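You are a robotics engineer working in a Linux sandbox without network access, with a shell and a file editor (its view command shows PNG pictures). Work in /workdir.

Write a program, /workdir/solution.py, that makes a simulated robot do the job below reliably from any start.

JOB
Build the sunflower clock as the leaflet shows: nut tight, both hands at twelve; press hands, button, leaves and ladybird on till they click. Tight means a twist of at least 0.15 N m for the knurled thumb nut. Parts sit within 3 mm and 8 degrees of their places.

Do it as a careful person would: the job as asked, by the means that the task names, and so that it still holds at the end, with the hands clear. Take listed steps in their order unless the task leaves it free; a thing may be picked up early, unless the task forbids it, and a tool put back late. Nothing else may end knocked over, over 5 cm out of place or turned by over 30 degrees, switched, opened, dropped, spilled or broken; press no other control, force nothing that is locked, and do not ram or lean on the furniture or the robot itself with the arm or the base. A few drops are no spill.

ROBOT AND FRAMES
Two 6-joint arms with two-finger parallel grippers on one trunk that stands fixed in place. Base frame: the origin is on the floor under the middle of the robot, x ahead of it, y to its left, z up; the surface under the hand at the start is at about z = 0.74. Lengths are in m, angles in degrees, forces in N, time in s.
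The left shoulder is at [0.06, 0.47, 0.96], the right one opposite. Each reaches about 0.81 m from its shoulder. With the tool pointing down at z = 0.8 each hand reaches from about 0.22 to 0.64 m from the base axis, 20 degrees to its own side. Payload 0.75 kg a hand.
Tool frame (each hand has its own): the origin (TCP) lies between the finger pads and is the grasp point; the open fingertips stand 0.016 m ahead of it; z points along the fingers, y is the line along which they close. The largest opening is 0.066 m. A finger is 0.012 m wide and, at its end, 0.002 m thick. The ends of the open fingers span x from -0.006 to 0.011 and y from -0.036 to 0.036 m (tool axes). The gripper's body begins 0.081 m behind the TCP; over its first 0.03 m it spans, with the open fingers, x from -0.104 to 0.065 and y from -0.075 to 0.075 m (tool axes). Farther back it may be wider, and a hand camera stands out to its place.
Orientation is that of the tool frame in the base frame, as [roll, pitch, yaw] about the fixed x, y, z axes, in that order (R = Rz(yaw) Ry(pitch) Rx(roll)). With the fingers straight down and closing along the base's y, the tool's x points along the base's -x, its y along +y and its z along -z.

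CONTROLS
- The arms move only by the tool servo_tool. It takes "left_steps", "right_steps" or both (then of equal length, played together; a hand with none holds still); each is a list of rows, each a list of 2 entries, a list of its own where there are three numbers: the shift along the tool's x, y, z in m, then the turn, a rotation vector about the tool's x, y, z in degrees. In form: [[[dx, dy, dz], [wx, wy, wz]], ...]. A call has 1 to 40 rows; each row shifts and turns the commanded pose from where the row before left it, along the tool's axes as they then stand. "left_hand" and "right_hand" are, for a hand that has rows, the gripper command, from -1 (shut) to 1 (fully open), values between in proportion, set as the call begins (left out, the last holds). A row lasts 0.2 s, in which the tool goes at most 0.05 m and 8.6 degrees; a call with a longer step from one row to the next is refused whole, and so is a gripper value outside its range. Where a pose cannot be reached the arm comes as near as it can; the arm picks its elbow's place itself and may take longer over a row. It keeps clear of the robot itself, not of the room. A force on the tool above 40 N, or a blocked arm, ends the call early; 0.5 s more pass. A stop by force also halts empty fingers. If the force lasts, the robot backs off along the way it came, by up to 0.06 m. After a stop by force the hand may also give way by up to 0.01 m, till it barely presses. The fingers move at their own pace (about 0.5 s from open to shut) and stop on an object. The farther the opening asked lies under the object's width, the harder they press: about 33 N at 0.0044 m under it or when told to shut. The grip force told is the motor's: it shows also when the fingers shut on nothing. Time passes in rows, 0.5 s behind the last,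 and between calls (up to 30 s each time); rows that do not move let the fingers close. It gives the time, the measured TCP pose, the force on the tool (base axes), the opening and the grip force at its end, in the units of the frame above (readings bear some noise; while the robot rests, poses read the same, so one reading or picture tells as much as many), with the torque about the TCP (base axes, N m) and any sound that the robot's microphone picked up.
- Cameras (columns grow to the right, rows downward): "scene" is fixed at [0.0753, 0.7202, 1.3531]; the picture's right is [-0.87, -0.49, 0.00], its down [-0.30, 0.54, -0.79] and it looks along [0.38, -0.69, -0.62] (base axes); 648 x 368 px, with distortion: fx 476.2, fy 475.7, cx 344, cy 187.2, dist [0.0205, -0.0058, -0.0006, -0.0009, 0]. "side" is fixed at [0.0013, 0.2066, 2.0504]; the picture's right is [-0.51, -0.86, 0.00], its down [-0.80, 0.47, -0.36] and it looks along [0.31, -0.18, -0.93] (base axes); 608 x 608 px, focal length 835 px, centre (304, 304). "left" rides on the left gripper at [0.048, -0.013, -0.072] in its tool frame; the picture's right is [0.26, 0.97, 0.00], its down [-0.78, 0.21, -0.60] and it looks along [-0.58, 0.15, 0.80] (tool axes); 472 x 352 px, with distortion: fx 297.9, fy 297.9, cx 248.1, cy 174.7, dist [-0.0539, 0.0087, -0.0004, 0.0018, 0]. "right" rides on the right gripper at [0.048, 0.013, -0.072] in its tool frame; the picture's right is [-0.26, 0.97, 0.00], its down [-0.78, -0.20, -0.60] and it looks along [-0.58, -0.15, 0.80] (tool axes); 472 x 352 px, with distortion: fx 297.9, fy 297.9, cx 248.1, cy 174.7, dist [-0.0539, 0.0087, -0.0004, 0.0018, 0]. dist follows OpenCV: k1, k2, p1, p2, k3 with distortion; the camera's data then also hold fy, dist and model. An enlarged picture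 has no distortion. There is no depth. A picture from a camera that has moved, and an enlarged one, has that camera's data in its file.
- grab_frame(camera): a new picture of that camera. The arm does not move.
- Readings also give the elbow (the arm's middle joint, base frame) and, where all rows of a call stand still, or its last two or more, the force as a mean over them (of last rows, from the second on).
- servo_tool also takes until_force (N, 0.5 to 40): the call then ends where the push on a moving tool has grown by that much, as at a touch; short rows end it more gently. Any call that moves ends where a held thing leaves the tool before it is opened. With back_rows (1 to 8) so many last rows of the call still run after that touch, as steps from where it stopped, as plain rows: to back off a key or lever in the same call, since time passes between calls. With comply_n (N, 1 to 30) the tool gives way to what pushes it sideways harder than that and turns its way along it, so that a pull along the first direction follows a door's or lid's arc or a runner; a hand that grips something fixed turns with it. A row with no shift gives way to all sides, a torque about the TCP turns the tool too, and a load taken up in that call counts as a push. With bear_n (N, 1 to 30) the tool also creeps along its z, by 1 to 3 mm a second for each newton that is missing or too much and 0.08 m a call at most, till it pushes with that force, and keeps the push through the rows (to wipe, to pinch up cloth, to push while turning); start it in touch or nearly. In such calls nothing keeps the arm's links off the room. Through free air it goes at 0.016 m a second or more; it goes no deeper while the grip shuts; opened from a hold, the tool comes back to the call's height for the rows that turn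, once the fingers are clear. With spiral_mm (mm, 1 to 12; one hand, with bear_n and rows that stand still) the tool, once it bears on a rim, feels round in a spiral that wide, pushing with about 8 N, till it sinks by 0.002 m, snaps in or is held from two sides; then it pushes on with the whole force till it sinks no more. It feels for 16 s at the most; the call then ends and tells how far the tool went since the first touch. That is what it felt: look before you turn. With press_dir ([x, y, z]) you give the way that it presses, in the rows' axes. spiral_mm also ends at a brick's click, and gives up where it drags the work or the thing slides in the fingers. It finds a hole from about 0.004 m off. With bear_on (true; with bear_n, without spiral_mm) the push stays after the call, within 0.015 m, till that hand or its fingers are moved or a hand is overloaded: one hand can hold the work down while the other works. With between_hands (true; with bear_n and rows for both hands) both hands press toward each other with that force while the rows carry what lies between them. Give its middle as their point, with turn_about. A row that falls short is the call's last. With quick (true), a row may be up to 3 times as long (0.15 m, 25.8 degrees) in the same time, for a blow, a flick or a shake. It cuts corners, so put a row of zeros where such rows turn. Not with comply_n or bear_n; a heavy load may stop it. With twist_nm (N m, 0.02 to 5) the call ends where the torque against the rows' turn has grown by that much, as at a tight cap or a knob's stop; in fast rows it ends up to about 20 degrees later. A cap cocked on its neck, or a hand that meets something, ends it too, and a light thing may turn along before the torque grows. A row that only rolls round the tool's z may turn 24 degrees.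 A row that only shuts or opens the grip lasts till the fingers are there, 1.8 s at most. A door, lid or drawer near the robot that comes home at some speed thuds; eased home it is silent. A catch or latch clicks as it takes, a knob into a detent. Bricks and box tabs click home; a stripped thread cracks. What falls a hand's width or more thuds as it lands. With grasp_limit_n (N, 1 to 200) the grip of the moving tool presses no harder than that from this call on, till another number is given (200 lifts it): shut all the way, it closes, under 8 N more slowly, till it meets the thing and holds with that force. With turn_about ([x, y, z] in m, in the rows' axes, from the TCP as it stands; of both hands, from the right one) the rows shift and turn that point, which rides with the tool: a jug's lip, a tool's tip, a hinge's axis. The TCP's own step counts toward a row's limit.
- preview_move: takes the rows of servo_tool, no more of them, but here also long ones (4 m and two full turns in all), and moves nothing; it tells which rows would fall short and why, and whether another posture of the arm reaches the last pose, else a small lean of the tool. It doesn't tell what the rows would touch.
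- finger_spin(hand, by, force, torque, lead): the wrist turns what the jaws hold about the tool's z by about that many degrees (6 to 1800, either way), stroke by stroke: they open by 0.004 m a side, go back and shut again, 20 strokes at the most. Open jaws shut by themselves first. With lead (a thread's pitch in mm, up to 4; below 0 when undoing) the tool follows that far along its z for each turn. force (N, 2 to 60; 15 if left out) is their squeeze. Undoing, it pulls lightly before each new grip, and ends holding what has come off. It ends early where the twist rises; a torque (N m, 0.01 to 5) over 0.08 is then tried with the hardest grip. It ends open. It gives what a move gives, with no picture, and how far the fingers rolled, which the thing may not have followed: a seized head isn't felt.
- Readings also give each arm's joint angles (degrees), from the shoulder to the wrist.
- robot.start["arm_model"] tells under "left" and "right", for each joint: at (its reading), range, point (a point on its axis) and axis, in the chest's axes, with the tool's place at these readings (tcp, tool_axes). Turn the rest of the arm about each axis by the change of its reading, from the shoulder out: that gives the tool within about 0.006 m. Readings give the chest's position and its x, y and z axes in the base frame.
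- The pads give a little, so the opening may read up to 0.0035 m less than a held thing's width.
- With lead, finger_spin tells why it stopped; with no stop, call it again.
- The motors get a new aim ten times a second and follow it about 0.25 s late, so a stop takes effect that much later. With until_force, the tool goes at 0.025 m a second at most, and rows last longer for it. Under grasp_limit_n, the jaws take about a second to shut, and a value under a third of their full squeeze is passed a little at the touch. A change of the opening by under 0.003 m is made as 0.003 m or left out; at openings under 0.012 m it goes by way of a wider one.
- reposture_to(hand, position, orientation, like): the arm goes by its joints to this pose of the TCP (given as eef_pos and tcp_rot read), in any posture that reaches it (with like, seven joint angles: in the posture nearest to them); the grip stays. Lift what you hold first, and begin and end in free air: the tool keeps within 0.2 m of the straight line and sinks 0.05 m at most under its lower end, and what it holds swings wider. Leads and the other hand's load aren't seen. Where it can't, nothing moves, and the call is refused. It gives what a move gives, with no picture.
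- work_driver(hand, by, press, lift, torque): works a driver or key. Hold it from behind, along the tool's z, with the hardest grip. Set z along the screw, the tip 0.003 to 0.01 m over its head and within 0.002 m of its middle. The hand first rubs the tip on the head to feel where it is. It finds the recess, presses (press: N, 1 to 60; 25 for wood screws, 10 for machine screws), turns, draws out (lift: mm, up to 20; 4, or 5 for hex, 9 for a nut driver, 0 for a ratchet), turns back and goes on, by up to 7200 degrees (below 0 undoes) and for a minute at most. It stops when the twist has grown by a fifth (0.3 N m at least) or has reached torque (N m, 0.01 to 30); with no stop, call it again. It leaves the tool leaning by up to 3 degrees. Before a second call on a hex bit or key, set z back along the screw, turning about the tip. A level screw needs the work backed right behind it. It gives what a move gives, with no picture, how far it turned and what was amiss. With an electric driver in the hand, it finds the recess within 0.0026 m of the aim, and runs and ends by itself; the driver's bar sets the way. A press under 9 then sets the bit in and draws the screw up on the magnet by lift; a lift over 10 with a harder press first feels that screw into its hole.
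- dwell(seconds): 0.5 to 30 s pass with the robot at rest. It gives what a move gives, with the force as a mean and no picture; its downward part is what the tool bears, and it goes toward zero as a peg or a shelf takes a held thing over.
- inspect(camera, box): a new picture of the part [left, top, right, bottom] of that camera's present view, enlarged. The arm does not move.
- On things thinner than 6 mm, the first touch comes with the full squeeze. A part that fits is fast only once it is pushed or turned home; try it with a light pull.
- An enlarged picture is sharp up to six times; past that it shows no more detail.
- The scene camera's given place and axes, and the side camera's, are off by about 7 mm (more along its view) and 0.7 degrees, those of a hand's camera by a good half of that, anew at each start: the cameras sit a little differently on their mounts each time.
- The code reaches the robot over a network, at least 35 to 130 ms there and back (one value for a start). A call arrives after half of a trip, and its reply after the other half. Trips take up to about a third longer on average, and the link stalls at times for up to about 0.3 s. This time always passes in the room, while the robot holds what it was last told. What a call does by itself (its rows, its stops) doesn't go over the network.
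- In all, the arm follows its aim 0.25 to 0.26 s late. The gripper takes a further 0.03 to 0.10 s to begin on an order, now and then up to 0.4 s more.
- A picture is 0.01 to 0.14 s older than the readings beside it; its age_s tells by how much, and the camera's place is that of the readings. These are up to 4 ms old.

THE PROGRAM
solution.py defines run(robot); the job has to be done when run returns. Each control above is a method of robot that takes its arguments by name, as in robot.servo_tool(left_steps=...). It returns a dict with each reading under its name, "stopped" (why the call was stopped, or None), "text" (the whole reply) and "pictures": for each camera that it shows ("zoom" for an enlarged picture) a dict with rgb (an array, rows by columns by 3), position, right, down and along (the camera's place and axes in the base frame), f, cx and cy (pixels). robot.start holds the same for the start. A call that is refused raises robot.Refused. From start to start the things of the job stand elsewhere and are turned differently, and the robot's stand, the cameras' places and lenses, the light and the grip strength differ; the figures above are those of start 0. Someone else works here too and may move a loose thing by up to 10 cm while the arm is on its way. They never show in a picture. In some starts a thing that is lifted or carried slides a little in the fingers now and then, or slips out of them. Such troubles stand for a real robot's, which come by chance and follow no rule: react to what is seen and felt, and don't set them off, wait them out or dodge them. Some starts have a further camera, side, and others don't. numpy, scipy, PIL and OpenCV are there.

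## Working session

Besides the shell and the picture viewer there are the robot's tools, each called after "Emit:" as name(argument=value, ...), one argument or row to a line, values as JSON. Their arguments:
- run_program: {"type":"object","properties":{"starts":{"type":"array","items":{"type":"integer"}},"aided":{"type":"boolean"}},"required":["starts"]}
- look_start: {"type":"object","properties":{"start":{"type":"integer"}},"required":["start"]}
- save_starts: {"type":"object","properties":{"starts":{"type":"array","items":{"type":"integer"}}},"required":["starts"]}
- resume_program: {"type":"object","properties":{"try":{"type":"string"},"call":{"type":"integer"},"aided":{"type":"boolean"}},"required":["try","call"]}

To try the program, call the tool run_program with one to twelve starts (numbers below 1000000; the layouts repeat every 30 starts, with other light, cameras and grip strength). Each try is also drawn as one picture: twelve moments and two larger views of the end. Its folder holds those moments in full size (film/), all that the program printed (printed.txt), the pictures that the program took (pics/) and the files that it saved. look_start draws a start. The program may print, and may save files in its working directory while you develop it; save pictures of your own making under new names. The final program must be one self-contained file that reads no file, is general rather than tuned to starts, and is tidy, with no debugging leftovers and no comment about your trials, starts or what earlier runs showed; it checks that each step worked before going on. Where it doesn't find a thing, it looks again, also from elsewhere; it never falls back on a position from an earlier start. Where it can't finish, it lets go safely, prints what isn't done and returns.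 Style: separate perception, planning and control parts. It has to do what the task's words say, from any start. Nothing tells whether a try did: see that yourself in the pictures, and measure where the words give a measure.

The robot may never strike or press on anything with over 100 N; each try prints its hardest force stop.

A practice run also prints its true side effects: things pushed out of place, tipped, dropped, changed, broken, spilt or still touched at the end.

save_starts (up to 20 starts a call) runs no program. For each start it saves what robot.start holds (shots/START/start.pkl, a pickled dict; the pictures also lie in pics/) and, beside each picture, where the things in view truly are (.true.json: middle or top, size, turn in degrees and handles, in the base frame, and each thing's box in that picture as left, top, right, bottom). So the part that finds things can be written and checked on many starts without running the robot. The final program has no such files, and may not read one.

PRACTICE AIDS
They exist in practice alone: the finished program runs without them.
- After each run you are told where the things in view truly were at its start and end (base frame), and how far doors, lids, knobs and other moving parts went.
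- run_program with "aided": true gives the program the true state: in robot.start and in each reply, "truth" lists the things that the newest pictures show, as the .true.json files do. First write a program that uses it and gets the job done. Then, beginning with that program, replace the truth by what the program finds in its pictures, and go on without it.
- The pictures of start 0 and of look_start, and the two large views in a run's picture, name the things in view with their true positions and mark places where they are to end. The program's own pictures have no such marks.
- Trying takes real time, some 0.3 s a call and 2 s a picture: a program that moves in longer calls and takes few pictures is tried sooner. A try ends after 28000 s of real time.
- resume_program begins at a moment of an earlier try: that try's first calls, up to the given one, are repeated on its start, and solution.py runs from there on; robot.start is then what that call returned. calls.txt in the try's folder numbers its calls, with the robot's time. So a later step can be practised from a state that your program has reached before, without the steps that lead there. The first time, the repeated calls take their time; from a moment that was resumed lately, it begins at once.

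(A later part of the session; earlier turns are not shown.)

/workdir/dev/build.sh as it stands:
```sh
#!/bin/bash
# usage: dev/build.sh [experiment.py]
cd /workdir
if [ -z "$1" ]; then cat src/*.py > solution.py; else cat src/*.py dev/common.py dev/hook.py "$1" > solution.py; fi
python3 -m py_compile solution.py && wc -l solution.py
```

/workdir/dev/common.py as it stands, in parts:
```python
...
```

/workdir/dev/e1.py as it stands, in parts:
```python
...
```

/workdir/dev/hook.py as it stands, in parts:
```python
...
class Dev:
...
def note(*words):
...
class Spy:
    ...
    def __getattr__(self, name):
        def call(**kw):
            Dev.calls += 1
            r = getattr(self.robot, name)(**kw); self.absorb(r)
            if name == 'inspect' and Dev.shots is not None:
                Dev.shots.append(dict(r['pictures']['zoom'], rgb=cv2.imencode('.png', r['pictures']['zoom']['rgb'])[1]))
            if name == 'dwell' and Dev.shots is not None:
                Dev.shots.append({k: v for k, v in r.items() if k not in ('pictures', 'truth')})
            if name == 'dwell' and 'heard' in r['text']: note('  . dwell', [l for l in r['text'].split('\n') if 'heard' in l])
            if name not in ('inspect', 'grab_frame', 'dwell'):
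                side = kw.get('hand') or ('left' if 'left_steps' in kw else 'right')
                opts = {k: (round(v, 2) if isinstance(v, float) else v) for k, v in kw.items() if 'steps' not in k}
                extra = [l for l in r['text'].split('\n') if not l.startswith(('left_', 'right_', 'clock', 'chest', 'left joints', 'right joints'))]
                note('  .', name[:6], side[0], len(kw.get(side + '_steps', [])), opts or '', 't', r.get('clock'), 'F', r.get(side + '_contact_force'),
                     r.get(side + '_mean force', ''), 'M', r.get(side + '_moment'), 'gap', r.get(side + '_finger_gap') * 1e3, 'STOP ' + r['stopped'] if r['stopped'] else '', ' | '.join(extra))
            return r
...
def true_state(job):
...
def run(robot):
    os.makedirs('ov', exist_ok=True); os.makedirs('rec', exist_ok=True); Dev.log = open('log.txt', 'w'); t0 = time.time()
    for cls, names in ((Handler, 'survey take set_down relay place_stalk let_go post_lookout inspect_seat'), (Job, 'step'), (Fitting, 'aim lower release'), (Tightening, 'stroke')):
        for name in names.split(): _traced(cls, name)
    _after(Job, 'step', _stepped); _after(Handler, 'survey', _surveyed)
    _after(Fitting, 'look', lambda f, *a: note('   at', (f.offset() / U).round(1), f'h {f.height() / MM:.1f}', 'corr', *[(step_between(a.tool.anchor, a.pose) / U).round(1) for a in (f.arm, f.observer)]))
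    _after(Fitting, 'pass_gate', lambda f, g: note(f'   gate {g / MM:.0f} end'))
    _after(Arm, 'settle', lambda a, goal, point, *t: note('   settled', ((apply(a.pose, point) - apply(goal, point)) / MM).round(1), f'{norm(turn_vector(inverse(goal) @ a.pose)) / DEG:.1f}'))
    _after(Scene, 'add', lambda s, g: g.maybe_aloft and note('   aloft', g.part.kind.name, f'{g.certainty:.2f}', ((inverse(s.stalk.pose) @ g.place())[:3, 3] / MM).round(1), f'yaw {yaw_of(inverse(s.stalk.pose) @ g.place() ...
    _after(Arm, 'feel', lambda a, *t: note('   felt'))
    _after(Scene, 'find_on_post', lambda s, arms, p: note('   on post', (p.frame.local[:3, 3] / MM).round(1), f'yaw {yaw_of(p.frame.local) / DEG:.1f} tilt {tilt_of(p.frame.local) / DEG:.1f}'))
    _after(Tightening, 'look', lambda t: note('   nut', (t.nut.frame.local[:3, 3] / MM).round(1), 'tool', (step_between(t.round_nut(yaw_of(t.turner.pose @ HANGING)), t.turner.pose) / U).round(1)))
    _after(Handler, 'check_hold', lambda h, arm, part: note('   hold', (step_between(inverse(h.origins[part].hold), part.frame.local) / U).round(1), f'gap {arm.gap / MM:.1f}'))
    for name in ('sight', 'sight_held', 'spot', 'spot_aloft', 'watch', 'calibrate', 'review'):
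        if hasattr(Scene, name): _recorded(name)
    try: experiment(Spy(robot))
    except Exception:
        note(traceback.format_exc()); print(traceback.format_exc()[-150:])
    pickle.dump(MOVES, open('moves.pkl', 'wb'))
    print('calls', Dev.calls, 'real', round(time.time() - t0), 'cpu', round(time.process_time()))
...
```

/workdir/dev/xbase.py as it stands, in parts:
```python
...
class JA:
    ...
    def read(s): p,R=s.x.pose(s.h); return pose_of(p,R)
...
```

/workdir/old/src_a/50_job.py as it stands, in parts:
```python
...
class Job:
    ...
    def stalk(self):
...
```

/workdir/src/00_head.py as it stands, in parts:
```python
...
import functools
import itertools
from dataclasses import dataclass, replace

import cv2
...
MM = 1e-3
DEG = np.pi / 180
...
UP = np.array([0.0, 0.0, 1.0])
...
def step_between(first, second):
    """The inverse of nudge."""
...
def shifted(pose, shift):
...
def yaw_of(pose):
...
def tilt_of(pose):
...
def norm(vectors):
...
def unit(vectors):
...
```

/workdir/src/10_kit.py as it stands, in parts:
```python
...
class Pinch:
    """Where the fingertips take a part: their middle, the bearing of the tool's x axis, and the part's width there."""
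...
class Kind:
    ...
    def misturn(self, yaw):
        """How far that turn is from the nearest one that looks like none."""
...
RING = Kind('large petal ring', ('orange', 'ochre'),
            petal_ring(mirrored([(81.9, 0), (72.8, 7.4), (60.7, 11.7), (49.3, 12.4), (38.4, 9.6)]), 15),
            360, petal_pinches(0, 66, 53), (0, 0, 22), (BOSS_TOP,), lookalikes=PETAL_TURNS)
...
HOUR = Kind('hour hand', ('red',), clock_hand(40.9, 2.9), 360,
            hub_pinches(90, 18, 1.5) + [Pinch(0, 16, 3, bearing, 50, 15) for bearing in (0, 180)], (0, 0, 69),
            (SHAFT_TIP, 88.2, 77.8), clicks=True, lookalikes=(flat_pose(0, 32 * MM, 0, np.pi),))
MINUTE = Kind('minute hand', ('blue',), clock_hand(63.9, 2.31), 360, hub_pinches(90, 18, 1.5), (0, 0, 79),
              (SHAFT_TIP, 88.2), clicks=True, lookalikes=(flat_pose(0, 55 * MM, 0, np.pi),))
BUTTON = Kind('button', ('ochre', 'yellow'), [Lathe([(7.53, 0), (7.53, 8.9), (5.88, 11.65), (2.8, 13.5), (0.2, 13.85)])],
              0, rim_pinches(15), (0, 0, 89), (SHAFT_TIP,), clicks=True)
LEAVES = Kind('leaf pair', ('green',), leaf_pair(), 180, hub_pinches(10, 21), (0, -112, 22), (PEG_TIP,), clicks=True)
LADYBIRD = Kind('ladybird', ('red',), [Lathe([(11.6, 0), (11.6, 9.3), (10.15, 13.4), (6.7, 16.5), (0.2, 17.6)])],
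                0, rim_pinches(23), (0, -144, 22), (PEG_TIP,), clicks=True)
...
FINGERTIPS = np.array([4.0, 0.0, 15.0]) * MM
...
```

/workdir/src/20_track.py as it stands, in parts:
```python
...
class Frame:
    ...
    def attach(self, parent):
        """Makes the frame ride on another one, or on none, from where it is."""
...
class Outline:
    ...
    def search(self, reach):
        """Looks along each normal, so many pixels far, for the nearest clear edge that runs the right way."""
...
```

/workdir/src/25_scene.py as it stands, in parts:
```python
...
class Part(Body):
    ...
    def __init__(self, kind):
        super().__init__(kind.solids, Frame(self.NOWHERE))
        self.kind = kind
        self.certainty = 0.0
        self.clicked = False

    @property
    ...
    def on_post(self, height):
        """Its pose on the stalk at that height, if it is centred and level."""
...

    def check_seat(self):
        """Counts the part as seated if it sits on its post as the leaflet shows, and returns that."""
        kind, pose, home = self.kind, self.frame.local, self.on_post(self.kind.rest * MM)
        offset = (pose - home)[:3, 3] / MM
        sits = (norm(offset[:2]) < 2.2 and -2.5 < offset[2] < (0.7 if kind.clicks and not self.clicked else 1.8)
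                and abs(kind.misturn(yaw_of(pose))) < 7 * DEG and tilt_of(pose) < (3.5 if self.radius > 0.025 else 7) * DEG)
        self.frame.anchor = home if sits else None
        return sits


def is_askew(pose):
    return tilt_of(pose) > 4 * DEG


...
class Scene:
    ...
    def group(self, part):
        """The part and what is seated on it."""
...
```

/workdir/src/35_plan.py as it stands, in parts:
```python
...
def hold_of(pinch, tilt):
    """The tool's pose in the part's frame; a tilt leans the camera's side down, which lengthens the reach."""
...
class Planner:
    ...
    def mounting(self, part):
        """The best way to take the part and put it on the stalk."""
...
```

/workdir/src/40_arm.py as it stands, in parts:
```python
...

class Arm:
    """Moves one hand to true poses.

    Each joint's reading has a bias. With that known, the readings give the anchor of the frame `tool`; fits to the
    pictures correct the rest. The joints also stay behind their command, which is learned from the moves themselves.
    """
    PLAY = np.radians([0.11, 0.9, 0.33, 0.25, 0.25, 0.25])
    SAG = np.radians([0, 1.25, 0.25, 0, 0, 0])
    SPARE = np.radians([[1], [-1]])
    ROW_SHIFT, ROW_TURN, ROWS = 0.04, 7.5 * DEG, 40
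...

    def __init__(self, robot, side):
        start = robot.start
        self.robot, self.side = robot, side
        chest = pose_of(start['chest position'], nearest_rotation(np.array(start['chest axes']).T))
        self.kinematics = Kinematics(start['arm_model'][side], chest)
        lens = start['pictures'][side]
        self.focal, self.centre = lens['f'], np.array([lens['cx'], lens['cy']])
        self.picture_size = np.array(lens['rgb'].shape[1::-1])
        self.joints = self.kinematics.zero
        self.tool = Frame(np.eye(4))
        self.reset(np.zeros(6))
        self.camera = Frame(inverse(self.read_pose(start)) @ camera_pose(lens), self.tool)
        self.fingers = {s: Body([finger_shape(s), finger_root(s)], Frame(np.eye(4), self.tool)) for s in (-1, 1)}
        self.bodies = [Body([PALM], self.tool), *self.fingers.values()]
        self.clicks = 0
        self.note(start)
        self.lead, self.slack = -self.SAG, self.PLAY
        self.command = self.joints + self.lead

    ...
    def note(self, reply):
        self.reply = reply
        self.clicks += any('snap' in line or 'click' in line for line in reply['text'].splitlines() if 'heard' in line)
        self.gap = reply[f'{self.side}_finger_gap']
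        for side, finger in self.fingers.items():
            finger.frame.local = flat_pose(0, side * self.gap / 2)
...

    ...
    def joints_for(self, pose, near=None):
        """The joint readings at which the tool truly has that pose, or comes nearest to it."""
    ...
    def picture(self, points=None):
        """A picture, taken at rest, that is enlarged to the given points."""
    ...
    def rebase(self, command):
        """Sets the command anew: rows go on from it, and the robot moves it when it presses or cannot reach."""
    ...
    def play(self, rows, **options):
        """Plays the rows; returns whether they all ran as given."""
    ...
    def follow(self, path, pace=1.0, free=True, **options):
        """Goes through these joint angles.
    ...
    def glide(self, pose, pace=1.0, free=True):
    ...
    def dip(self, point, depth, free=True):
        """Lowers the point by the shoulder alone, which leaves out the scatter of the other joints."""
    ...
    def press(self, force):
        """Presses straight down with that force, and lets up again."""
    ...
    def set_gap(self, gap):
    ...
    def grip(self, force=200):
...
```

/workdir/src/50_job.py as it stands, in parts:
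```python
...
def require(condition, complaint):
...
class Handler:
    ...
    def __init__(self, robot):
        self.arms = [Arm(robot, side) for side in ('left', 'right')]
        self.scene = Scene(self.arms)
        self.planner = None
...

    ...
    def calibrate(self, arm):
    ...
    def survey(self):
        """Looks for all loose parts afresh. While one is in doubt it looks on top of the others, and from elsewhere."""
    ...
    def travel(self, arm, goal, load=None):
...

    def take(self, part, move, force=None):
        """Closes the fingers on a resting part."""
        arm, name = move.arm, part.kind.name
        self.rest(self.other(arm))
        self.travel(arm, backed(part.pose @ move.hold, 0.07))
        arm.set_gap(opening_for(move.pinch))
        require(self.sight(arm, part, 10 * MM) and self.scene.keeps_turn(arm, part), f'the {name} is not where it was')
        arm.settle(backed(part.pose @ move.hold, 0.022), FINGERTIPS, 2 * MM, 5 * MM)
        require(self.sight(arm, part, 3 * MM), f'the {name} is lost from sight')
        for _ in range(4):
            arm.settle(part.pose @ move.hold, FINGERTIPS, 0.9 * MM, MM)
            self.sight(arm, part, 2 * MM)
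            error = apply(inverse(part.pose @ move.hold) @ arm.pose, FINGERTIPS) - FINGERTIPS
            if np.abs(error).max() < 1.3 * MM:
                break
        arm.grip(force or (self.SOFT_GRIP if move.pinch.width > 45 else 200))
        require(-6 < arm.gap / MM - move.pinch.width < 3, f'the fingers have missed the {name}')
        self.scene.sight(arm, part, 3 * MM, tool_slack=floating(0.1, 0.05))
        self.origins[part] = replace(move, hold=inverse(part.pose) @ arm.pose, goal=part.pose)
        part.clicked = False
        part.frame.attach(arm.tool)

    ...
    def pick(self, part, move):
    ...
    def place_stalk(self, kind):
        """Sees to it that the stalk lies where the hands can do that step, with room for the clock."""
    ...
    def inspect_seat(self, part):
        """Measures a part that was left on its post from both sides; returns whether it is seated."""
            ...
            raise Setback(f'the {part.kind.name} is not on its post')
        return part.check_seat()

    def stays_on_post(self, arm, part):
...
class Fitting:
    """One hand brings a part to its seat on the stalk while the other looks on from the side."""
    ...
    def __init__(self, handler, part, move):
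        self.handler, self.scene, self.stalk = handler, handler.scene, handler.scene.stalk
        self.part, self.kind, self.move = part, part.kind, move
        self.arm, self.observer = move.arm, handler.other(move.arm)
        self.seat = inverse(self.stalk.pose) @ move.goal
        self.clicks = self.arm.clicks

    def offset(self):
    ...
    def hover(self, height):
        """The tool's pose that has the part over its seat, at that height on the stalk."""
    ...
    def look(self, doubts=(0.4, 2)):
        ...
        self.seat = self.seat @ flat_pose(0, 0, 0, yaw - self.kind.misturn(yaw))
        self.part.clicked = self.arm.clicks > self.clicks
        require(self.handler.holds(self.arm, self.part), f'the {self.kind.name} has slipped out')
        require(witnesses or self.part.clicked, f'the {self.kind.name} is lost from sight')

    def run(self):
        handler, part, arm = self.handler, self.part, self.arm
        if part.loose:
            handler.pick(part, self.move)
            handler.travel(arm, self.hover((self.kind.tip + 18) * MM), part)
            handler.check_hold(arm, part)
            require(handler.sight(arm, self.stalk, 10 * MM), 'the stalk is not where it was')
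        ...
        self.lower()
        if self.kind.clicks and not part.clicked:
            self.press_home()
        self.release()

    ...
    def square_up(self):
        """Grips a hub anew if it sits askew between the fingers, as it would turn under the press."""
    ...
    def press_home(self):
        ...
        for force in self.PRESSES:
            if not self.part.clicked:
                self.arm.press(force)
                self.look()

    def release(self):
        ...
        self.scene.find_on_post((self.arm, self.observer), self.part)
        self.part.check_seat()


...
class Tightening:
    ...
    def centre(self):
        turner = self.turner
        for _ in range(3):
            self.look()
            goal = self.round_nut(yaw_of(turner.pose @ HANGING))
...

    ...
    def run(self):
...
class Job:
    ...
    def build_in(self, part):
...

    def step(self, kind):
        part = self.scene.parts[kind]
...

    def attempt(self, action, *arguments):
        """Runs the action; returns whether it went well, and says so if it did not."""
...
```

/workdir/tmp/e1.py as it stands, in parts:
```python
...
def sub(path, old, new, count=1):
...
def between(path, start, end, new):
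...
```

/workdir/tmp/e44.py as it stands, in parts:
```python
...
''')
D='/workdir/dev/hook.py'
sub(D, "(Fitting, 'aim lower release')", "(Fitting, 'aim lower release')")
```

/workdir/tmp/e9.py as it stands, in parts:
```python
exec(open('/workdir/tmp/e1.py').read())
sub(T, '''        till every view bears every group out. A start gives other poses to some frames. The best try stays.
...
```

```bash
cd /workdir; cat > tmp/v1.py <<'E'
import sys,glob,re
for b in sys.argv[1:]:
  for d in sorted(glob.glob(f'/workdir/runs/{b}_*')):
    cur=''; ev=[]
    for l in open(d+'/log.txt'):
        if '>> step' in l: cur=l.split('step')[1].split()[0][:3]
        m=re.search(r'heard: (\w+)',l)
        if m: ev.append(cur+':'+m.group(1)[:4])
        if 'twist_nm' in l and 'STOP' in l: ev.append('r'+re.search(r'row (\d+)',l).group(1)+('' if 'torque' in l else '!'))
    print(d.split('/')[-1],*ev)
E
python3 tmp/v1.py 037 038; grep -n -B7 '!!' runs/038_start86/log.txt | sed -E "s/\{'hand.*\} t/ t/; s/F \[.*gap/gap/; s/; the commanded.*//" | cut -c1-140; grep 'truth leaf' runs/038_start85/log.txt | tail -2
```

```text
037_start66 r12 hou:snap min:snap but:snap lea:snap lad:snap
037_start72 r21 r3 hou:snap min:snap but:snap lea:snap lad:snap lad:pop
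037_start73 r15 hou:snap min:snap but:snap lea:snap lad:snap
037_start74
037_start75 r19 r3 hou:snap min:snap but:snap lea:snap lad:snap
037_start76 r22 r9 hou:snap min:snap but:snap lea:snap lad:snap
037_start77 r10 hou:snap min:snap but:snap lea:snap lad:snap
037_start78 r17 r3 hou:snap min:snap but:snap lea:snap lad:snap
037_start79 r30 r3 hou:snap min:snap but:snap lea:snap lad:snap
037_start80 r13 hou:snap min:snap but:snap lea:snap lad:snap
037_start81 r13 hou:snap min:snap but:snap lea:snap lad:snap
037_start82 r23 r3 hou:snap min:snap but:snap lea:snap lad:snap
038_start74 r14 r5 hou:snap min:snap but:snap lea:snap lad:snap
038_start83 r15 r4 hou:snap min:snap but:snap lea:snap lad:snap
038_start84 r14 r3 hou:snap min:snap but:snap lea:snap lad:snap
038_start85 r22 r5 hou:snap min:snap but:snap lea:snap lea:pop lad:snap
038_start86 r16 r3 hou:snap min:snap but:snap lea:snap lad:snap
038_start87 r18 r3 hou:snap min:snap but:snap lea:snap lad:snap
038_start88 r11 r4 hou:snap min:snap but:snap lea:snap lad:snap
038_start89 r12 r4 hou:snap min:snap but:snap lea:snap lad:snap
038_start90 r17 r3 hou:snap min:snap but:snap lea:snap lad:snap
038_start91 r14 r3 hou:snap min:snap but:snap lea:snap lad:snap
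038_start92 r18 r3 hou:snap min:snap but:snap lea:snap lad:snap
038_start93 r22 r3 hou:snap min:snap but:snap lea:snap lad:snap
108-[311]   ~ sight_stalk 0.65 tries 1
109-[312]   . servo_ r 2 {'right_hand': -1.0, 'grasp_limit_n': 200} t 305.10 gap 25.40  
110-[314]   ? FAILED sight_stalk 0.35 tries 3
111-[315]   . servo_ r 1  t 307.20 gap 25.40  
112-[317]   ? FAILED sight_held_stalk 0.50 tries 3
113-[319]   ? FAILED sight_held_stalk 0.47 tries 3
114-[319]    hold [ 0. -0. -0.  0.  0.  0.] gap 25.4
115:[319] !! setback place_stalk the stalk has slid
--
169-[517]   ~ sight_stalk 0.65 tries 1
170-[518]   . servo_ r 2 {'right_hand': -1.0, 'grasp_limit_n': 200} t 491.00 gap 25.40  
171-[520]   ? FAILED sight_stalk 0.37 tries 3
172-[521]   . servo_ r 1  t 493.30 gap 25.40  
173-[523]   ? FAILED sight_held_stalk 0.49 tries 3
174-[525]   ? FAILED sight_held_stalk 0.50 tries 3
175-[525]    hold [ 0. -0. -0.  0.  0.  0.] gap 25.4
176:[525] !! setback place_stalk the stalk has slid
--
288-[786]   ~ sight_large 0.94 tries 1
289-[787]   . servo_ l 2 {'left_hand': -1.0, 'grasp_limit_n': 14} t 756.30 gap 51.90  
290-[789]   ~ sight_large 0.77 tries 1
291-[790]   . servo_ l 2  t 758.50 gap 53.00  
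292-[792]   ? FAILED sight_held_large 0.21 tries 3
293-[794]   ? FAILED sight_held_large 0.27 tries 3
294-[794]    hold [-0.  0.  0.  0.  0.  0.] gap 51.9
295:[794] !! setback relay the large petal ring has slid
--
596-[1253]   . servo_ r 2 {'right_hand': -1.0, 'grasp_limit_n': 200} t 1268.20 gap 25.40  
597-[1255]   ~ sight_thumb 0.65 tries 1
598-[1256]   . servo_ r 1  t 1270.20 gap 25.40  
599-[1258]   ~ sight_held_thumb 0.69 tries 1
600-[1258]    hold [-0.  -0.   0.3 -0.9  0.6 -0. ] gap 25.4
601-[1259]   . repost r 0  t 1272.30 gap 25.40  
602-[1260]   . servo_ r 8  t 1274.10 gap 0.00 STOP stopped in row 5 (right hand): the held thing left the tool
603:[1260] !! setback step a move has ended early
[1338]    truth leaf pair [   0.37 -111.75   23.  ] -1.0 tilt 0 age 0 mine [   0.   -111.79   23.12] 178.5 0.7
[1433]    truth leaf pair [   0.37 -111.75   23.  ] -1.0 tilt 0 age 0 mine [  -0.28 -111.54   22.17] 178.2 0.0
```

```bash
cd /workdir; for r in $(grep -l 'heard: pop' runs/*/log.txt); do echo "== $r"; done; for r in 037_start72 038_start85; do echo == $r; grep -B12 -A9 'heard: pop' runs/$r/log.txt | sed -E "s/\{'hand.*\} t/ t/; s/M \[.*gap/gap/; s/; the commanded.*//; s/corr.*//" | cut -c1-210; done
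```

```text
== runs/023_start0/log.txt
== runs/029_start2/log.txt
== runs/032_start16/log.txt
== runs/032_start18/log.txt
== runs/033_start37/log.txt
== runs/035_start39/log.txt
== runs/036_start61/log.txt
== runs/036_start63/log.txt
== runs/036_start65/log.txt
== runs/036_start69/log.txt
== runs/037_start72/log.txt
== runs/038_start85/log.txt
== 037_start72
[1084]    gate 31 end
[1084] >> lower
[1085]   . servo_ l 15 {'bear_n': 20, 'press_dir': [-0.05045772862732833, 0.0008399844874512753, 0.9987258442875261]} t 1354.50 F [-3.4, 5.4, 18.5] [-3.16, 5.17, 19.46] gap 20.00  heard: snap
[1086]   . repost l 0  t 1355.30 F [1.4, -0.2, -0.2]  gap 20.00  
[1090]   ? FAILED watch_ladybird+stalk 0.44 0.43 0.22 0.70 tries 3
[1090]   ? FAILED watch_ladybird+stalk 0.40 0.46 tries 3
[1090]   ? FAILED watch_ladybird+stalk 0.39 0.68 tries 1
[1092]   ~ sight_stalk 0.61 tries 2
[1094]   ~ sight_stalk 0.69 tries 1
[1098]   ~ watch_ladybird+stalk 0.79 0.51 0.74 0.76 tries 7
[1098]    at [-0.1  0.3 -0.2  0.8 -0.1 -0. ] h 21.8 
[1098] >> release
[1099]   . servo_ l 2 {'left_hand': -0.06} t 1369.60 F [1.6, -0.3, -0.5] [0.44, -0.83, -0.69] gap 30.90  heard: pop
[1100]   . servo_ l 2  t 1370.60 F [-0.6, -0.4, -4.0]  gap 30.90  
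[1104]   ~ watch_ladybird+stalk 0.84 0.72 0.84 0.75 tries 2
[1104]    on post [  -0.1 -143.8   23.1] yaw -73.8 tilt 1.4
[1105]    truth stalk [302.93  25.75 740.  ] -169.00 tilt 0 mine [301.53  24.39 739.99] -169.14
[1105]    truth ladybird [   0.47 -143.98   23.  ] -18.0 tilt 0 age 0 mine [  -0.12 -143.82   23.12] -73.8 1.4
[1106]   . repost l 0  t 1374.20 F [-0.1, 1.0, 0.4]  gap 30.90  
[1107]   . servo_ l 20  t 1378.80 F [0.0, 0.2, -2.8]  gap 30.90  
[1108]   . repost r 0  t 1379.60 F [-0.9, -0.5, 1.0]  gap 65.80  
[1109]   . servo_ r 20  t 1384.20 F [2.9, 0.0, 1.2]  gap 65.80  
== 038_start85
[1314]   . servo_ l 1  t 1517.40 F [1.0, -1.6, 0.5]  gap 19.50  
[1315]   . servo_ l 1  t 1518.20 F [-0.7, 0.8, -0.6]  gap 19.50  
[1316]   . servo_ l 1  t 1518.90 F [-0.2, -0.6, 0.1]  gap 19.50  
[1316]    settled [ 0.  -0.1  0.8] 0.5
[1320]   ~ watch_leaf+stalk 0.80 0.93 0.74 0.76 tries 1
[1320]    at [ 1.4 -2.3 15.5 -0.  -0.3 -0.1] h 37.5 
[1321]   . servo_ l 9  t 1524.00 F [-0.3, 0.8, 1.4]  gap 19.50  
[1325]   ~ watch_leaf+stalk 0.79 0.91 0.73 0.79 tries 1
[1325]    at [-0.4  0.4  2.   1.3  0.2 -0.5] h 24.0 
[1325]    gate 31 end
[1325] >> lower
[1326]   . servo_ l 15 {'bear_n': 20, 'press_dir': [-0.01330926033198538, 0.03726557460513853, 0.9992167635397058]} t 1530.30 F [-2.9, 4.9, 20.6] [-3.24, 5.4, 18.34] gap 19.50  heard: snap
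[1327]   . repost l 0  t 1531.10 F [0.1, -1.3, 1.4]  gap 19.50  heard: pop
[1331]   ~ watch_leaf+stalk 0.70 0.75 0.71 0.77 tries 14
[1331]    at [-0.2 -0.4  0.7  1.   0.4 -0.7] h 22.7 
[1331] >> release
[1332]   . servo_ l 2 {'left_hand': -0.12} t 1542.20 F [-0.6, 1.4, -0.1] [-0.33, 0.57, -0.3] gap 29.40  
[1333]   . servo_ l 2  t 1543.20 F [-0.5, 0.0, -3.0]  gap 29.40  
[1337]   ~ watch_leaf+stalk 0.81 0.93 0.61 0.73 tries 15
[1337]    on post [   0.  -111.8   23.1] yaw 178.5 tilt 0.7
[1338]    truth stalk [325.98 -12.87 740.  ] -173.00 tilt 0 mine [332.46 -11.04 739.99] -172.34
[1338]    truth leaf pair [   0.37 -111.75   23.  ] -1.0 tilt 0 age 0 mine [   0.   -111.79   23.12] 178.5 0.7
```

```bash
cd /workdir; python3 tmp/v1.py 023 029 032 033 035 036 | grep pop; for r in $(grep -l 'heard: pop' runs/*/log.txt | head -10); do echo "== $r"; grep -E -B8 -A8 'heard: pop' $r | grep -E 'heard|  at \[|on post|truth [^s]|repost|_hand' | sed -E "s/\{'hand.*\} t/ t/; s/, 'press_dir[^}]*//; s/M \[.*gap/gap/; s/; the commanded.*//; s/corr.*//; s/age.*//" | cut -c1-150; done
```

```text
023_start0 r26 hou:snap min:snap min:pop
029_start2 r17 hou:snap min:snap but:snap lea:snap lad:snap lad:pop
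032_start16 r13 hou:snap min:snap but:snap lea:snap lad:snap lad:pop lad:snap
032_start18 r19 r3 hou:snap min:snap but:snap lea:snap lad:snap lad:pop lad:snap
033_start37 thu:thud r9 hou:snap min:snap but:snap lea:snap lad:snap lad:pop
035_start39 r15 r3 min:snap but:snap lea:snap lad:snap lad:pop
036_start61 r19 r3 hou:snap min:snap but:snap lea:snap lad:snap lad:pop
036_start63 r11 hou:snap min:snap but:snap lea:snap lad:snap lad:pop
036_start65 r20 r3 hou:snap min:snap but:snap lea:snap lad:snap lad:pop lad:snap lad:pop
036_start69 r26 r6 hou:snap min:snap but:snap lea:snap lad:snap lad:pop
== runs/023_start0/log.txt
[1148]   . servo_ l 2 {'left_hand': -1.0, 'grasp_limit_n': 200} t 1199.90 F [-0.9, 3.7, -0.1] [-1.05, 2.73, -0.24] gap 16.50  heard: pop
== runs/029_start2/log.txt
[984]    at [-2.3  2.2 14.9 -0.6  0.2  0. ] h 36.9 
[987]    at [-0.  -0.8  1.8 -1.5 -1.3  0. ] h 23.8 
[988]   . servo_ l 15 {'bear_n': 20} t 1215.30 F [-3.8, 5.8, 20.8] [-4.44, 5.93, 19.21] gap 21.80  heard: snap
[989]   . repost l 0  t 1216.10 F [1.1, -1.5, 2.0]  gap 21.80  heard: pop
[994]    at [-0.  -0.1  0.6 -1.5 -0.1 -0. ] h 22.6 
[995]   . servo_ l 2 {'left_hand': -0.06} t 1221.90 F [-0.8, 1.1, -1.0] [-0.16, 0.47, -0.6] gap 31.80  
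== runs/032_start16/log.txt
[1300]    at [-2.6  0.6 13.6  0.  -0.   0. ] h 35.6 
[1305]    at [ 0.4 -0.4  2.4 -0.6 -0.6  0. ] h 24.4 
[1306]   . servo_ l 15 {'bear_n': 20} t 1482.50 F [-2.7, 4.0, 20.9] [-3.3, 5.34, 19.21] gap 20.70  heard: snap
[1307]   . repost l 0  t 1483.30 F [0.3, -1.7, 0.8]  gap 20.70  heard: pop
[1312]   . dwell ['heard: snap']
[1317]    at [-0.1  0.   0.6 -1.3  0.6  0. ] h 22.6 
== runs/032_start18/log.txt
[1318]    at [-2.8 -0.  14.  -0.8  0.1  0. ] h 36.0 
[1323]    at [ 0.3 -0.4  2.3 -0.6 -1.6  0. ] h 24.3 
[1324]   . servo_ l 15 {'bear_n': 20} t 1524.00 F [-4.5, 5.6, 20.9] [-3.86, 5.52, 18.79] gap 20.90  heard: snap
[1325]   . repost l 0  t 1524.80 F [1.4, -1.1, -0.8]  gap 20.90  heard: pop
[1326]   . dwell ['heard: snap']
[1329]    at [ 1.2 -1.5 -0.8 -1.1 -2.6 -0. ] h 21.2 
[1330]   . servo_ l 2 {'left_hand': -0.06} t 1529.80 F [0.2, -1.5, -1.7] [0.62, -0.86, -1.82] gap 31.00  
[1335]    on post [  -0.1 -143.9   22.1] yaw -51.4 tilt 0.8
== runs/033_start37/log.txt
[1409]   . repost l 0  t 1747.90 F [1.4, -2.6, -0.2]  gap 21.30  
[1419]    at [ 0.1  0.3  0.5 -1.5  1.   0. ] h 22.5 
[1420]   . servo_ l 2 {'left_hand': -0.06} t 1759.50 F [0.5, -2.0, -0.9] [0.9, -1.02, -0.42] gap 31.20  heard: pop
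[1425]    on post [  -0.1 -143.8   23.3] yaw 26.4 tilt 0.5
[1426]    truth ladybird [   0.14 -143.21   23.  ] -73.0 tilt 0 
[1427]   . repost l 0  t 1764.70 F [0.8, -1.4, -1.2]  gap 31.20  
[1429]   . repost r 0  t 1769.90 F [-1.3, -2.1, -0.7]  gap 65.70  
== runs/035_start39/log.txt
[3111]   . repost l 0  t 3591.40 F [0.0, -0.2, 0.5]  gap 20.40  
[3121]    at [ 0.   0.   0.1 -0.2  1.9  0. ] h 22.1 
[3122]   . servo_ l 2 {'left_hand': -0.06} t 3602.80 F [1.8, -1.4, -0.2] [1.09, -1.65, -0.51] gap 31.30  heard: pop
[3127]    on post [  -0.4 -143.9   23.4] yaw 78.1 tilt 0.8
[3128]    truth ladybird [  -1.04 -143.98   23.  ] -19.0 tilt 0 
[3129]   . repost l 0  t 3608.20 F [-1.1, 2.5, -0.4]  gap 31.30  
[3131]   . repost r 0  t 3614.00 F [1.3, 1.5, 0.5]  gap 66.00  
== runs/036_start61/log.txt
[1395]    at [ 0.4 -0.4  2.1 -0.6 -1.7  0. ] h 24.1 
[1396]   . servo_ l 15 {'bear_n': 20} t 1725.30 F [-2.4, 5.0, 20.9] [-3.02, 4.82, 19.21] gap 20.50  heard: snap
[1397]   . repost l 0  t 1726.20 F [0.2, -1.3, 0.7]  gap 20.50  
[1401]    at [-0.8 -0.4 -1.4 -0.6 -2.1  0. ] h 20.6 
[1402]   . servo_ l 2 {'left_hand': -0.06} t 1730.70 F [0.0, 1.0, -0.3] [0.06, -0.21, -0.54] gap 31.60  heard: pop
[1407]    on post [   0.2 -143.9   23.3] yaw -59.2 tilt 0.2
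[1408]    truth ladybird [   1.03 -144.13   23.  ] -161.0 tilt 0 
[1409]   . repost l 0  t 1735.70 F [-0.1, -0.3, -0.9]  gap 31.60  
[1411]   . repost r 0  t 1741.20 F [-1.8, -1.5, 0.3]  gap 65.60  
== runs/036_start63/log.txt
[1220]    at [ 0.  -0.2  0.2 -0.2 -1.1 -0. ] h 22.2 
[1221]   . servo_ l 2 {'left_hand': -0.06} t 1495.50 F [0.6, -1.2, -1.2] [0.62, -1.28, -1.32] gap 31.60  heard: pop
[1226]    on post [  -0.2 -144.    23.3] yaw -134.9 tilt 0.7
[1227]    truth ladybird [   0.39 -144.67   23.  ] -52.0 tilt 0 
[1228]   . repost l 0  t 1500.80 F [1.1, -0.8, 0.2]  gap 31.60  
[1230]   . repost r 0  t 1506.30 F [-0.7, -1.2, 0.0]  gap 65.90  
== runs/036_start65/log.txt
[1148]    at [ 0.9 -2.3 14.8  0.4 -0.4  0. ] h 36.8 
[1153]    at [0.2 0.4 1.8 2.4 0.2 0. ] h 23.8 
[1154]   . servo_ l 15 {'bear_n': 20} t 1363.80 F [-4.1, 5.6, 18.7] [-4.32, 5.69, 18.68] gap 20.50  heard: snap
[1155]   . repost l 0  t 1364.60 F [0.9, -2.2, -0.3]  gap 20.50  heard: pop
[1156]   . dwell ['heard: snap']
[1165]    at [ 0.1 -0.   0.2  2.9  0.6  0. ] h 22.2 
[1166]   . servo_ l 2 {'left_hand': -0.06} t 1375.20 F [0.0, -0.2, -0.3] [0.48, -0.47, -1.27] gap 30.60  heard: pop
[1171]    on post [   0.  -143.8   23.3] yaw -164.4 tilt 0.3
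[1172]    truth ladybird [   0.47 -143.98   23.  ] -155.0 tilt 0 
[1173]   . repost l 0  t 1379.80 F [1.5, -2.1, 0.0]  gap 30.60  
[1175]   . repost r 0  t 1385.00 F [-1.3, -1.7, -0.8]  gap 66.00  
== runs/036_start69/log.txt
[1412]    at [ 0.5  0.2  1.6  0.8 -0.2  0. ] h 23.6 
[1413]   . servo_ l 15 {'bear_n': 20} t 1596.90 F [-2.2, 4.2, 19.9] [-2.26, 3.44, 17.01] gap 21.70  heard: snap
[1414]   . repost l 0  t 1597.80 F [2.4, -3.4, -3.8]  gap 21.50  
[1418]    at [ 0.3  0.1  0.1  0.1 -1.8 -0. ] h 22.1 
[1419]   . servo_ l 2 {'left_hand': -0.06} t 1602.20 F [-0.9, 0.3, 0.0] [-0.03, 0.15, 0.33] gap 31.30  heard: pop
[1424]    on post [  -0.1 -144.1   23.3] yaw 60.9 tilt 1.4
[1425]    truth ladybird [   0.05 -143.89   23.  ] 36.0 tilt 0 
[1426]   . repost l 0  t 1606.80 F [0.2, -2.1, 0.2]  gap 31.30  
[1428]   . repost r 0  t 1612.20 F [0.1, 0.3, -0.2]  gap 66.00  
```

```bash
cd /workdir; cat > tmp/v2.py <<'E'
import sys,glob,re,collections,numpy as np
SEAT={'hour':69,'minute':79,'button':89,'leaf':22,'leaves':22,'ladybird':22}
S=collections.defaultdict(list)
for d in sorted(glob.glob('/workdir/runs/03[2-9]_*')):
    try: L=open(d+'/log.txt').read().split('\n')
    except Exception: continue
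    cur=''; st=0
    for l in L:
        if '>> step' in l: c=l.split('step')[1].split()[0]; st=st if c==cur else 0; cur=c
        if 'heard: snap' in l: st=1
        if 'heard: pop' in l: st=0
        m=re.search(r'on post \[([^]]*)\]',l)
        if m and cur in SEAT: S[cur.replace('leaves','leaf'),st].append(round(float(m.group(1).split()[2])-SEAT[cur],1))
for k in sorted(S): print(k,len(S[k]),sorted(S[k]) if len(S[k])<14 else np.percentile(S[k],[0,5,50,95,100]))
E
python3 tmp/v2.py; grep -h "heard" runs/*/log.txt | sed 's/.*heard/heard/' | sort | uniq -c; grep -h 'bear_n' runs/03[678]*/log.txt | grep -v heard | wc -l; grep -h 'bear_n' runs/03[678]*/log.txt | grep -c heard
```

```text
('button', 1) 53 [-0.4 -0.3 -0.2 -0.1  0. ]
('hour', 0) 7 [-3.8, -3.7, -3.6, -3.1, -2.7, -2.6, -2.1]
('hour', 1) 52 [0.1   0.155 0.25  0.4   0.5  ]
('ladybird', 0) 7 [1.1, 1.3, 1.3, 1.3, 1.3, 1.3, 1.4]
('ladybird', 1) 46 [-0.8 -0.1  0.1  0.2  0.4]
('leaf', 0) 1 [1.1]
('leaf', 1) 52 [-0.2 -0.1  0.   0.1  0.2]
('minute', 1) 53 [0.1  0.1  0.2  0.34 0.8 ]
     13 heard: pop
    348 heard: snap
      3 heard: snap']
      2 heard: thud
      1 heard: thud | stopped in row 32 (right hand): the held thing left the tool; the commanded pose is now the measured one
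      1 heard: thud | stopped in row 7 (right hand): the held thing left the tool; the commanded pose is now the measured one
      1 heard: thud, thud | fingers rolled: 350.0 | strokes: 4 | stopped: the twist at the wrist rose to the torque asked for
0
158
```

```bash
cd /workdir; cp -r src old/src_h; python3 - <<'E'
exec(open('/workdir/tmp/e1.py').read())
sub(H,"import itertools\n","import itertools\nimport re\n")
sub(A,'''class Arm:
    """Moves one hand''','''class Ear:
    """Tells by the sounds whether the part in work is clicked home: a snap says so, and a pop takes that back."""

    def __init__(self):
        self.clicked = False

    def listen(self, reply):
        heard = ' '.join(line for line in reply['text'].splitlines() if 'heard' in line)
        for sound in re.findall('snap|click|pop', heard):
            self.clicked = sound != 'pop'


class Arm:
    """Moves one hand''')
sub(A,'''    def __init__(self, robot, side):
        start = robot.start
        self.robot, self.side = robot, side
''','''    def __init__(self, robot, side, ear):
        start = robot.start
        self.robot, self.side, self.ear = robot, side, ear
''')
sub(A,"        self.clicks = 0\n","")
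sub(A,"""        self.clicks += any('snap' in line or 'click' in line for line in reply['text'].splitlines() if 'heard' in line)
""","""        self.ear.listen(reply)
""")
sub(S,"""        self.certainty = 0.0
        self.clicked = False
""","""        self.certainty = 0.0
""")
between(S,"    def check_seat(self):","def is_askew",'''    def lies_right(self, leeway):
        """Whether the part lies on its post as the leaflet shows, and at most so many mm too high."""
        pose = self.frame.local
        offset = (pose - self.on_post(self.kind.rest * MM))[:3, 3] / MM
        return (norm(offset[:2]) < 2.2 and -2.5 < offset[2] < leeway and abs(self.kind.misturn(yaw_of(pose))) < 7 * DEG
                and tilt_of(pose) < (3.5 if self.radius > 0.025 else 7) * DEG)

    def check_seat(self, clicked):
        """Counts the part as seated if it lies right, and returns that. One that has not clicked stands a little proud."""
        sits = self.lies_right(0.7 if self.kind.clicks and not clicked else 1.8)
        self.frame.anchor = self.on_post(self.kind.rest * MM) if sits else None
        return sits


''')
sub(J,"""        self.arms = [Arm(robot, side) for side in ('left', 'right')]
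""","""        self.ear = Ear()
        self.arms = [Arm(robot, side, self.ear) for side in ('left', 'right')]
""")
sub(J,'''    def take(self, part, move, force=None):
        """Closes the fingers on a resting part."""
        arm, name = move.arm, part.kind.name
''','''    def approach(self, part, move):
        """Brings the open fingers to their place at a resting part."""
        arm, name = move.arm, part.kind.name
''')
sub(J,'''                break
        arm.grip(force or (self.SOFT_GRIP if move.pinch.width > 45 else 200))
        require(-6 < arm.gap / MM - move.pinch.width < 3, f'the fingers have missed the {name}')
''','''                break

    def take(self, part, move, force=None):
        """Closes the fingers on a resting part."""
        arm = move.arm
        self.approach(part, move)
        arm.grip(force or (self.SOFT_GRIP if move.pinch.width > 45 else 200))
        require(-6 < arm.gap / MM - move.pinch.width < 3, f'the fingers have missed the {part.kind.name}')
''')
sub(J,"        part.clicked = False\n        part.frame.attach(arm.tool)","        part.frame.attach(arm.tool)")
sub(J,"        return part.check_seat()\n","        return part.check_seat(self.ear.clicked)\n")
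sub(J,"""        self.handler, self.scene, self.stalk = handler, handler.scene, handler.scene.stalk
        self.part, self.kind, self.move = part, part.kind, move""","""        self.handler, self.scene, self.stalk, self.ear = handler, handler.scene, handler.scene.stalk, handler.ear
        self.part, self.kind, self.move = part, part.kind, move""")
sub(J,"        self.clicks = self.arm.clicks\n","")
sub(J,"        self.part.clicked = self.arm.clicks > self.clicks\n","")
sub(J,"require(witnesses or self.part.clicked,","require(witnesses or self.ear.clicked,")
sub(J,"""        if part.loose:
            handler.pick(part, self.move)
            handler.travel(arm, self.hover(""","""        if part.loose:
            self.ear.clicked = False
            handler.pick(part, self.move)
            handler.travel(arm, self.hover(""")
sub(J,"        if self.kind.clicks and not part.clicked:\n","        if self.kind.clicks and not self.ear.clicked:\n")
sub(J,"            if not self.part.clicked:\n","            if not self.ear.clicked:\n")
sub(J,"""        self.part.check_seat()
""",'''        self.part.check_seat(self.ear.clicked)

    def push_from_above(self):
        """Presses on top of a part that lies right but is not clicked. Without a grip, nothing pulls it out again."""
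        arm, kind = self.arm, self.kind
        top = Pinch(0, 0, kind.solids[0].top / MM + 3, self.move.pinch.bearing, self.move.pinch.width)
        self.handler.approach(self.part, replace(self.move, pinch=top, hold=hold_of(top, 0)))
        arm.set_gap(8 * MM if kind.has_hub else 0)
        arm.dip(FINGERTIPS, 4 * MM, free=False)
        for force in self.PRESSES:
            if not self.ear.clicked:
                arm.press(force)
        arm.glide(shifted(arm.pose, 0.03 * UP), 0.5)
''')
between(J,"""        for _ in range(3):
            if part.loose or not handler.inspect_seat(part):""","    def step(self, kind):","""        for _ in range(4):
            if part.seated or (not part.loose and handler.inspect_seat(part)):
                return
            move = handler.planner.mounting(part)
            require(move, f'the {part.kind.name} lies out of reach')
            if not part.loose and part.kind.clicks and part.lies_right(3):
                Fitting(handler, part, move).push_from_above()
            else:
                Fitting(handler, part, move).run()
        require(part.seated, f'the {part.kind.name} is not home')

""")
E
grep -n "clicked\|\.clicks" src/*.py | cut -c1-150; sed -n '/def between/,/^$/p' tmp/e1.py; sed -n '/def build_in/,/def attempt/p' src/50_job.py
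```

```text
src/10_kit.py:113:        return self.clicks and self.period > 0
src/25_scene.py:52:    def check_seat(self, clicked):
src/25_scene.py:53:        """Counts the part as seated if it lies right, and returns that. One that has not clicked stands a little proud."""
src/25_scene.py:54:        sits = self.lies_right(0.7 if self.kind.clicks and not clicked else 1.8)
src/40_arm.py:12:    """Tells by the sounds whether the part in work is clicked home: a snap says so, and a pop takes that back."""
src/40_arm.py:15:        self.clicked = False
src/40_arm.py:20:            self.clicked = sound != 'pop'
src/50_job.py:184:        return part.check_seat(self.ear.clicked)
src/50_job.py:266:        require(witnesses or self.ear.clicked, f'the {self.kind.name} is lost from sight')
src/50_job.py:271:            self.ear.clicked = False
src/50_job.py:283:        if self.kind.clicks and not self.ear.clicked:
src/50_job.py:344:            if not self.ear.clicked:
src/50_job.py:354:        self.part.check_seat(self.ear.clicked)
src/50_job.py:357:        """Presses on top of a part that lies right but is not clicked. Without a grip, nothing pulls it out again."""
src/50_job.py:364:            if not self.ear.clicked:
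src/50_job.py:479:            if not part.loose and part.kind.clicks and part.lies_right(3):
def between(path, start, end, new):
    s = open(path).read()
    assert s.count(start) == 1, (path, start, s.count(start))
    a = s.index(start); b = s.index(end, a) if end else len(s)
    open(path, 'w').write(s[:a] + new + s[b:])
H, K, T, C, S, N, P, A, J = ('/workdir/src/' + n + '.py' for n in '00_head 10_kit 20_track 22_colour 25_scene 30_kin 35_plan 40_arm 50_job'.split())
    def build_in(self, part):
        handler = self.handler
        require(part.certainty, f'the {part.kind.name} is not to be seen')
        for attempt in range(4):
            move = handler.planner.mounting(part)
            if not part.loose or (move and move.cost < 7 + 2 * attempt):
                break
            handler.relay(part)
        for _ in range(4):
            if part.seated or (not part.loose and handler.inspect_seat(part)):
                return
            move = handler.planner.mounting(part)
            require(move, f'the {part.kind.name} lies out of reach')
            if not part.loose and part.kind.clicks and part.lies_right(3):
                Fitting(handler, part, move).push_from_above()
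            else:
                Fitting(handler, part, move).run()
        require(part.seated, f'the {part.kind.name} is not home')

    def step(self, kind):
        part = self.scene.parts[kind]
        self.handler.place_stalk(kind)
        if part.seated:
            Tightening(self.handler).run()
            self.tight = True
        else:
            self.build_in(part)

    def attempt(self, action, *arguments):
```

```bash
cd /workdir; python3 - <<'E'
exec(open('/workdir/tmp/e1.py').read())
sub(J,"            self.ear.clicked = False\n            handler.pick(part, self.move)","            handler.pick(part, self.move)")
sub(J,"""        else:
            self.build_in(part)
""","""        else:
            self.build_in(part)
        self.handler.ear.clicked = False
""")
s=open('/workdir/dev/hook.py').read()
s=s.replace("(Fitting, 'aim lower release')","(Fitting, 'aim lower release push_from_above')")
s=s.replace("            if name == 'dwell' and 'heard' in r['text']: note('  . dwell',","            if name in ('dwell', 'inspect') and 'heard' in r['text']: note('  .', name,")
open('/workdir/dev/hook.py','w').write(s)
E
cat > dev/x2.py <<'E'
def experiment(robot):
    job = Job(robot); h = job.handler
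    for arm in h.arms: h.calibrate(arm)
    h.survey()
    press_home = Fitting.press_home
    Fitting.press_home = lambda self: self.square_up()
    def guarded(action):
        for _ in range(3):
            if job.attempt(action): return True
            for arm in h.arms: job.attempt(h.let_go, arm)
            job.attempt(h.survey)
    guarded(lambda: h.place_stalk(RING))
    for kind in (HOUR, MINUTE, BUTTON, LEAVES, LADYBIRD):
        guarded(lambda: job.scene.parts[kind].seated or job.step(kind))
    part = job.scene.parts[LADYBIRD]
    h.ear.clicked = True
    out = []
    for variant in 'ABCABC':
        note('VARIANT', variant)
        move = h.planner.mounting(part); f = Fitting(h, part, move); arm = move.arm
        h.take(part, move, 14 if variant == 'B' else 200)
        arm.follow([arm.joints], free=False)
        before = arm.command
        if variant == 'C':
            lower = arm.joints_for(shifted(arm.pose, -MM * UP), arm.joints)
            way = unit(step_between(arm.kinematics.pose(arm.joints), arm.kinematics.pose(lower))[:3])
            arm.play([arm.STILL] * 15, bear_n=20, press_dir=way.tolist())
            arm.rebase(arm.joints + arm.lead)
        else: arm.press(20)
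        arm.picture()
        a = h.ear.clicked
        part.frame.attach(h.scene.stalk.frame); arm.set_gap(31 * MM); arm.glide(shifted(arm.pose, 0.03 * UP), 0.5)
        b = h.ear.clicked
        if not b: job.build_in(part)
        else: part.frame.local = part.on_post(22 * MM); part.check_seat(True)
        out.append(f'{variant}{a:d}{b:d}' + ('' if b else f'>{h.ear.clicked:d}'))
    print(*out)
    Dev.current = None; true_state(job)
E
dev/build.sh dev/x2.py
```

```text
2645 solution.py
```

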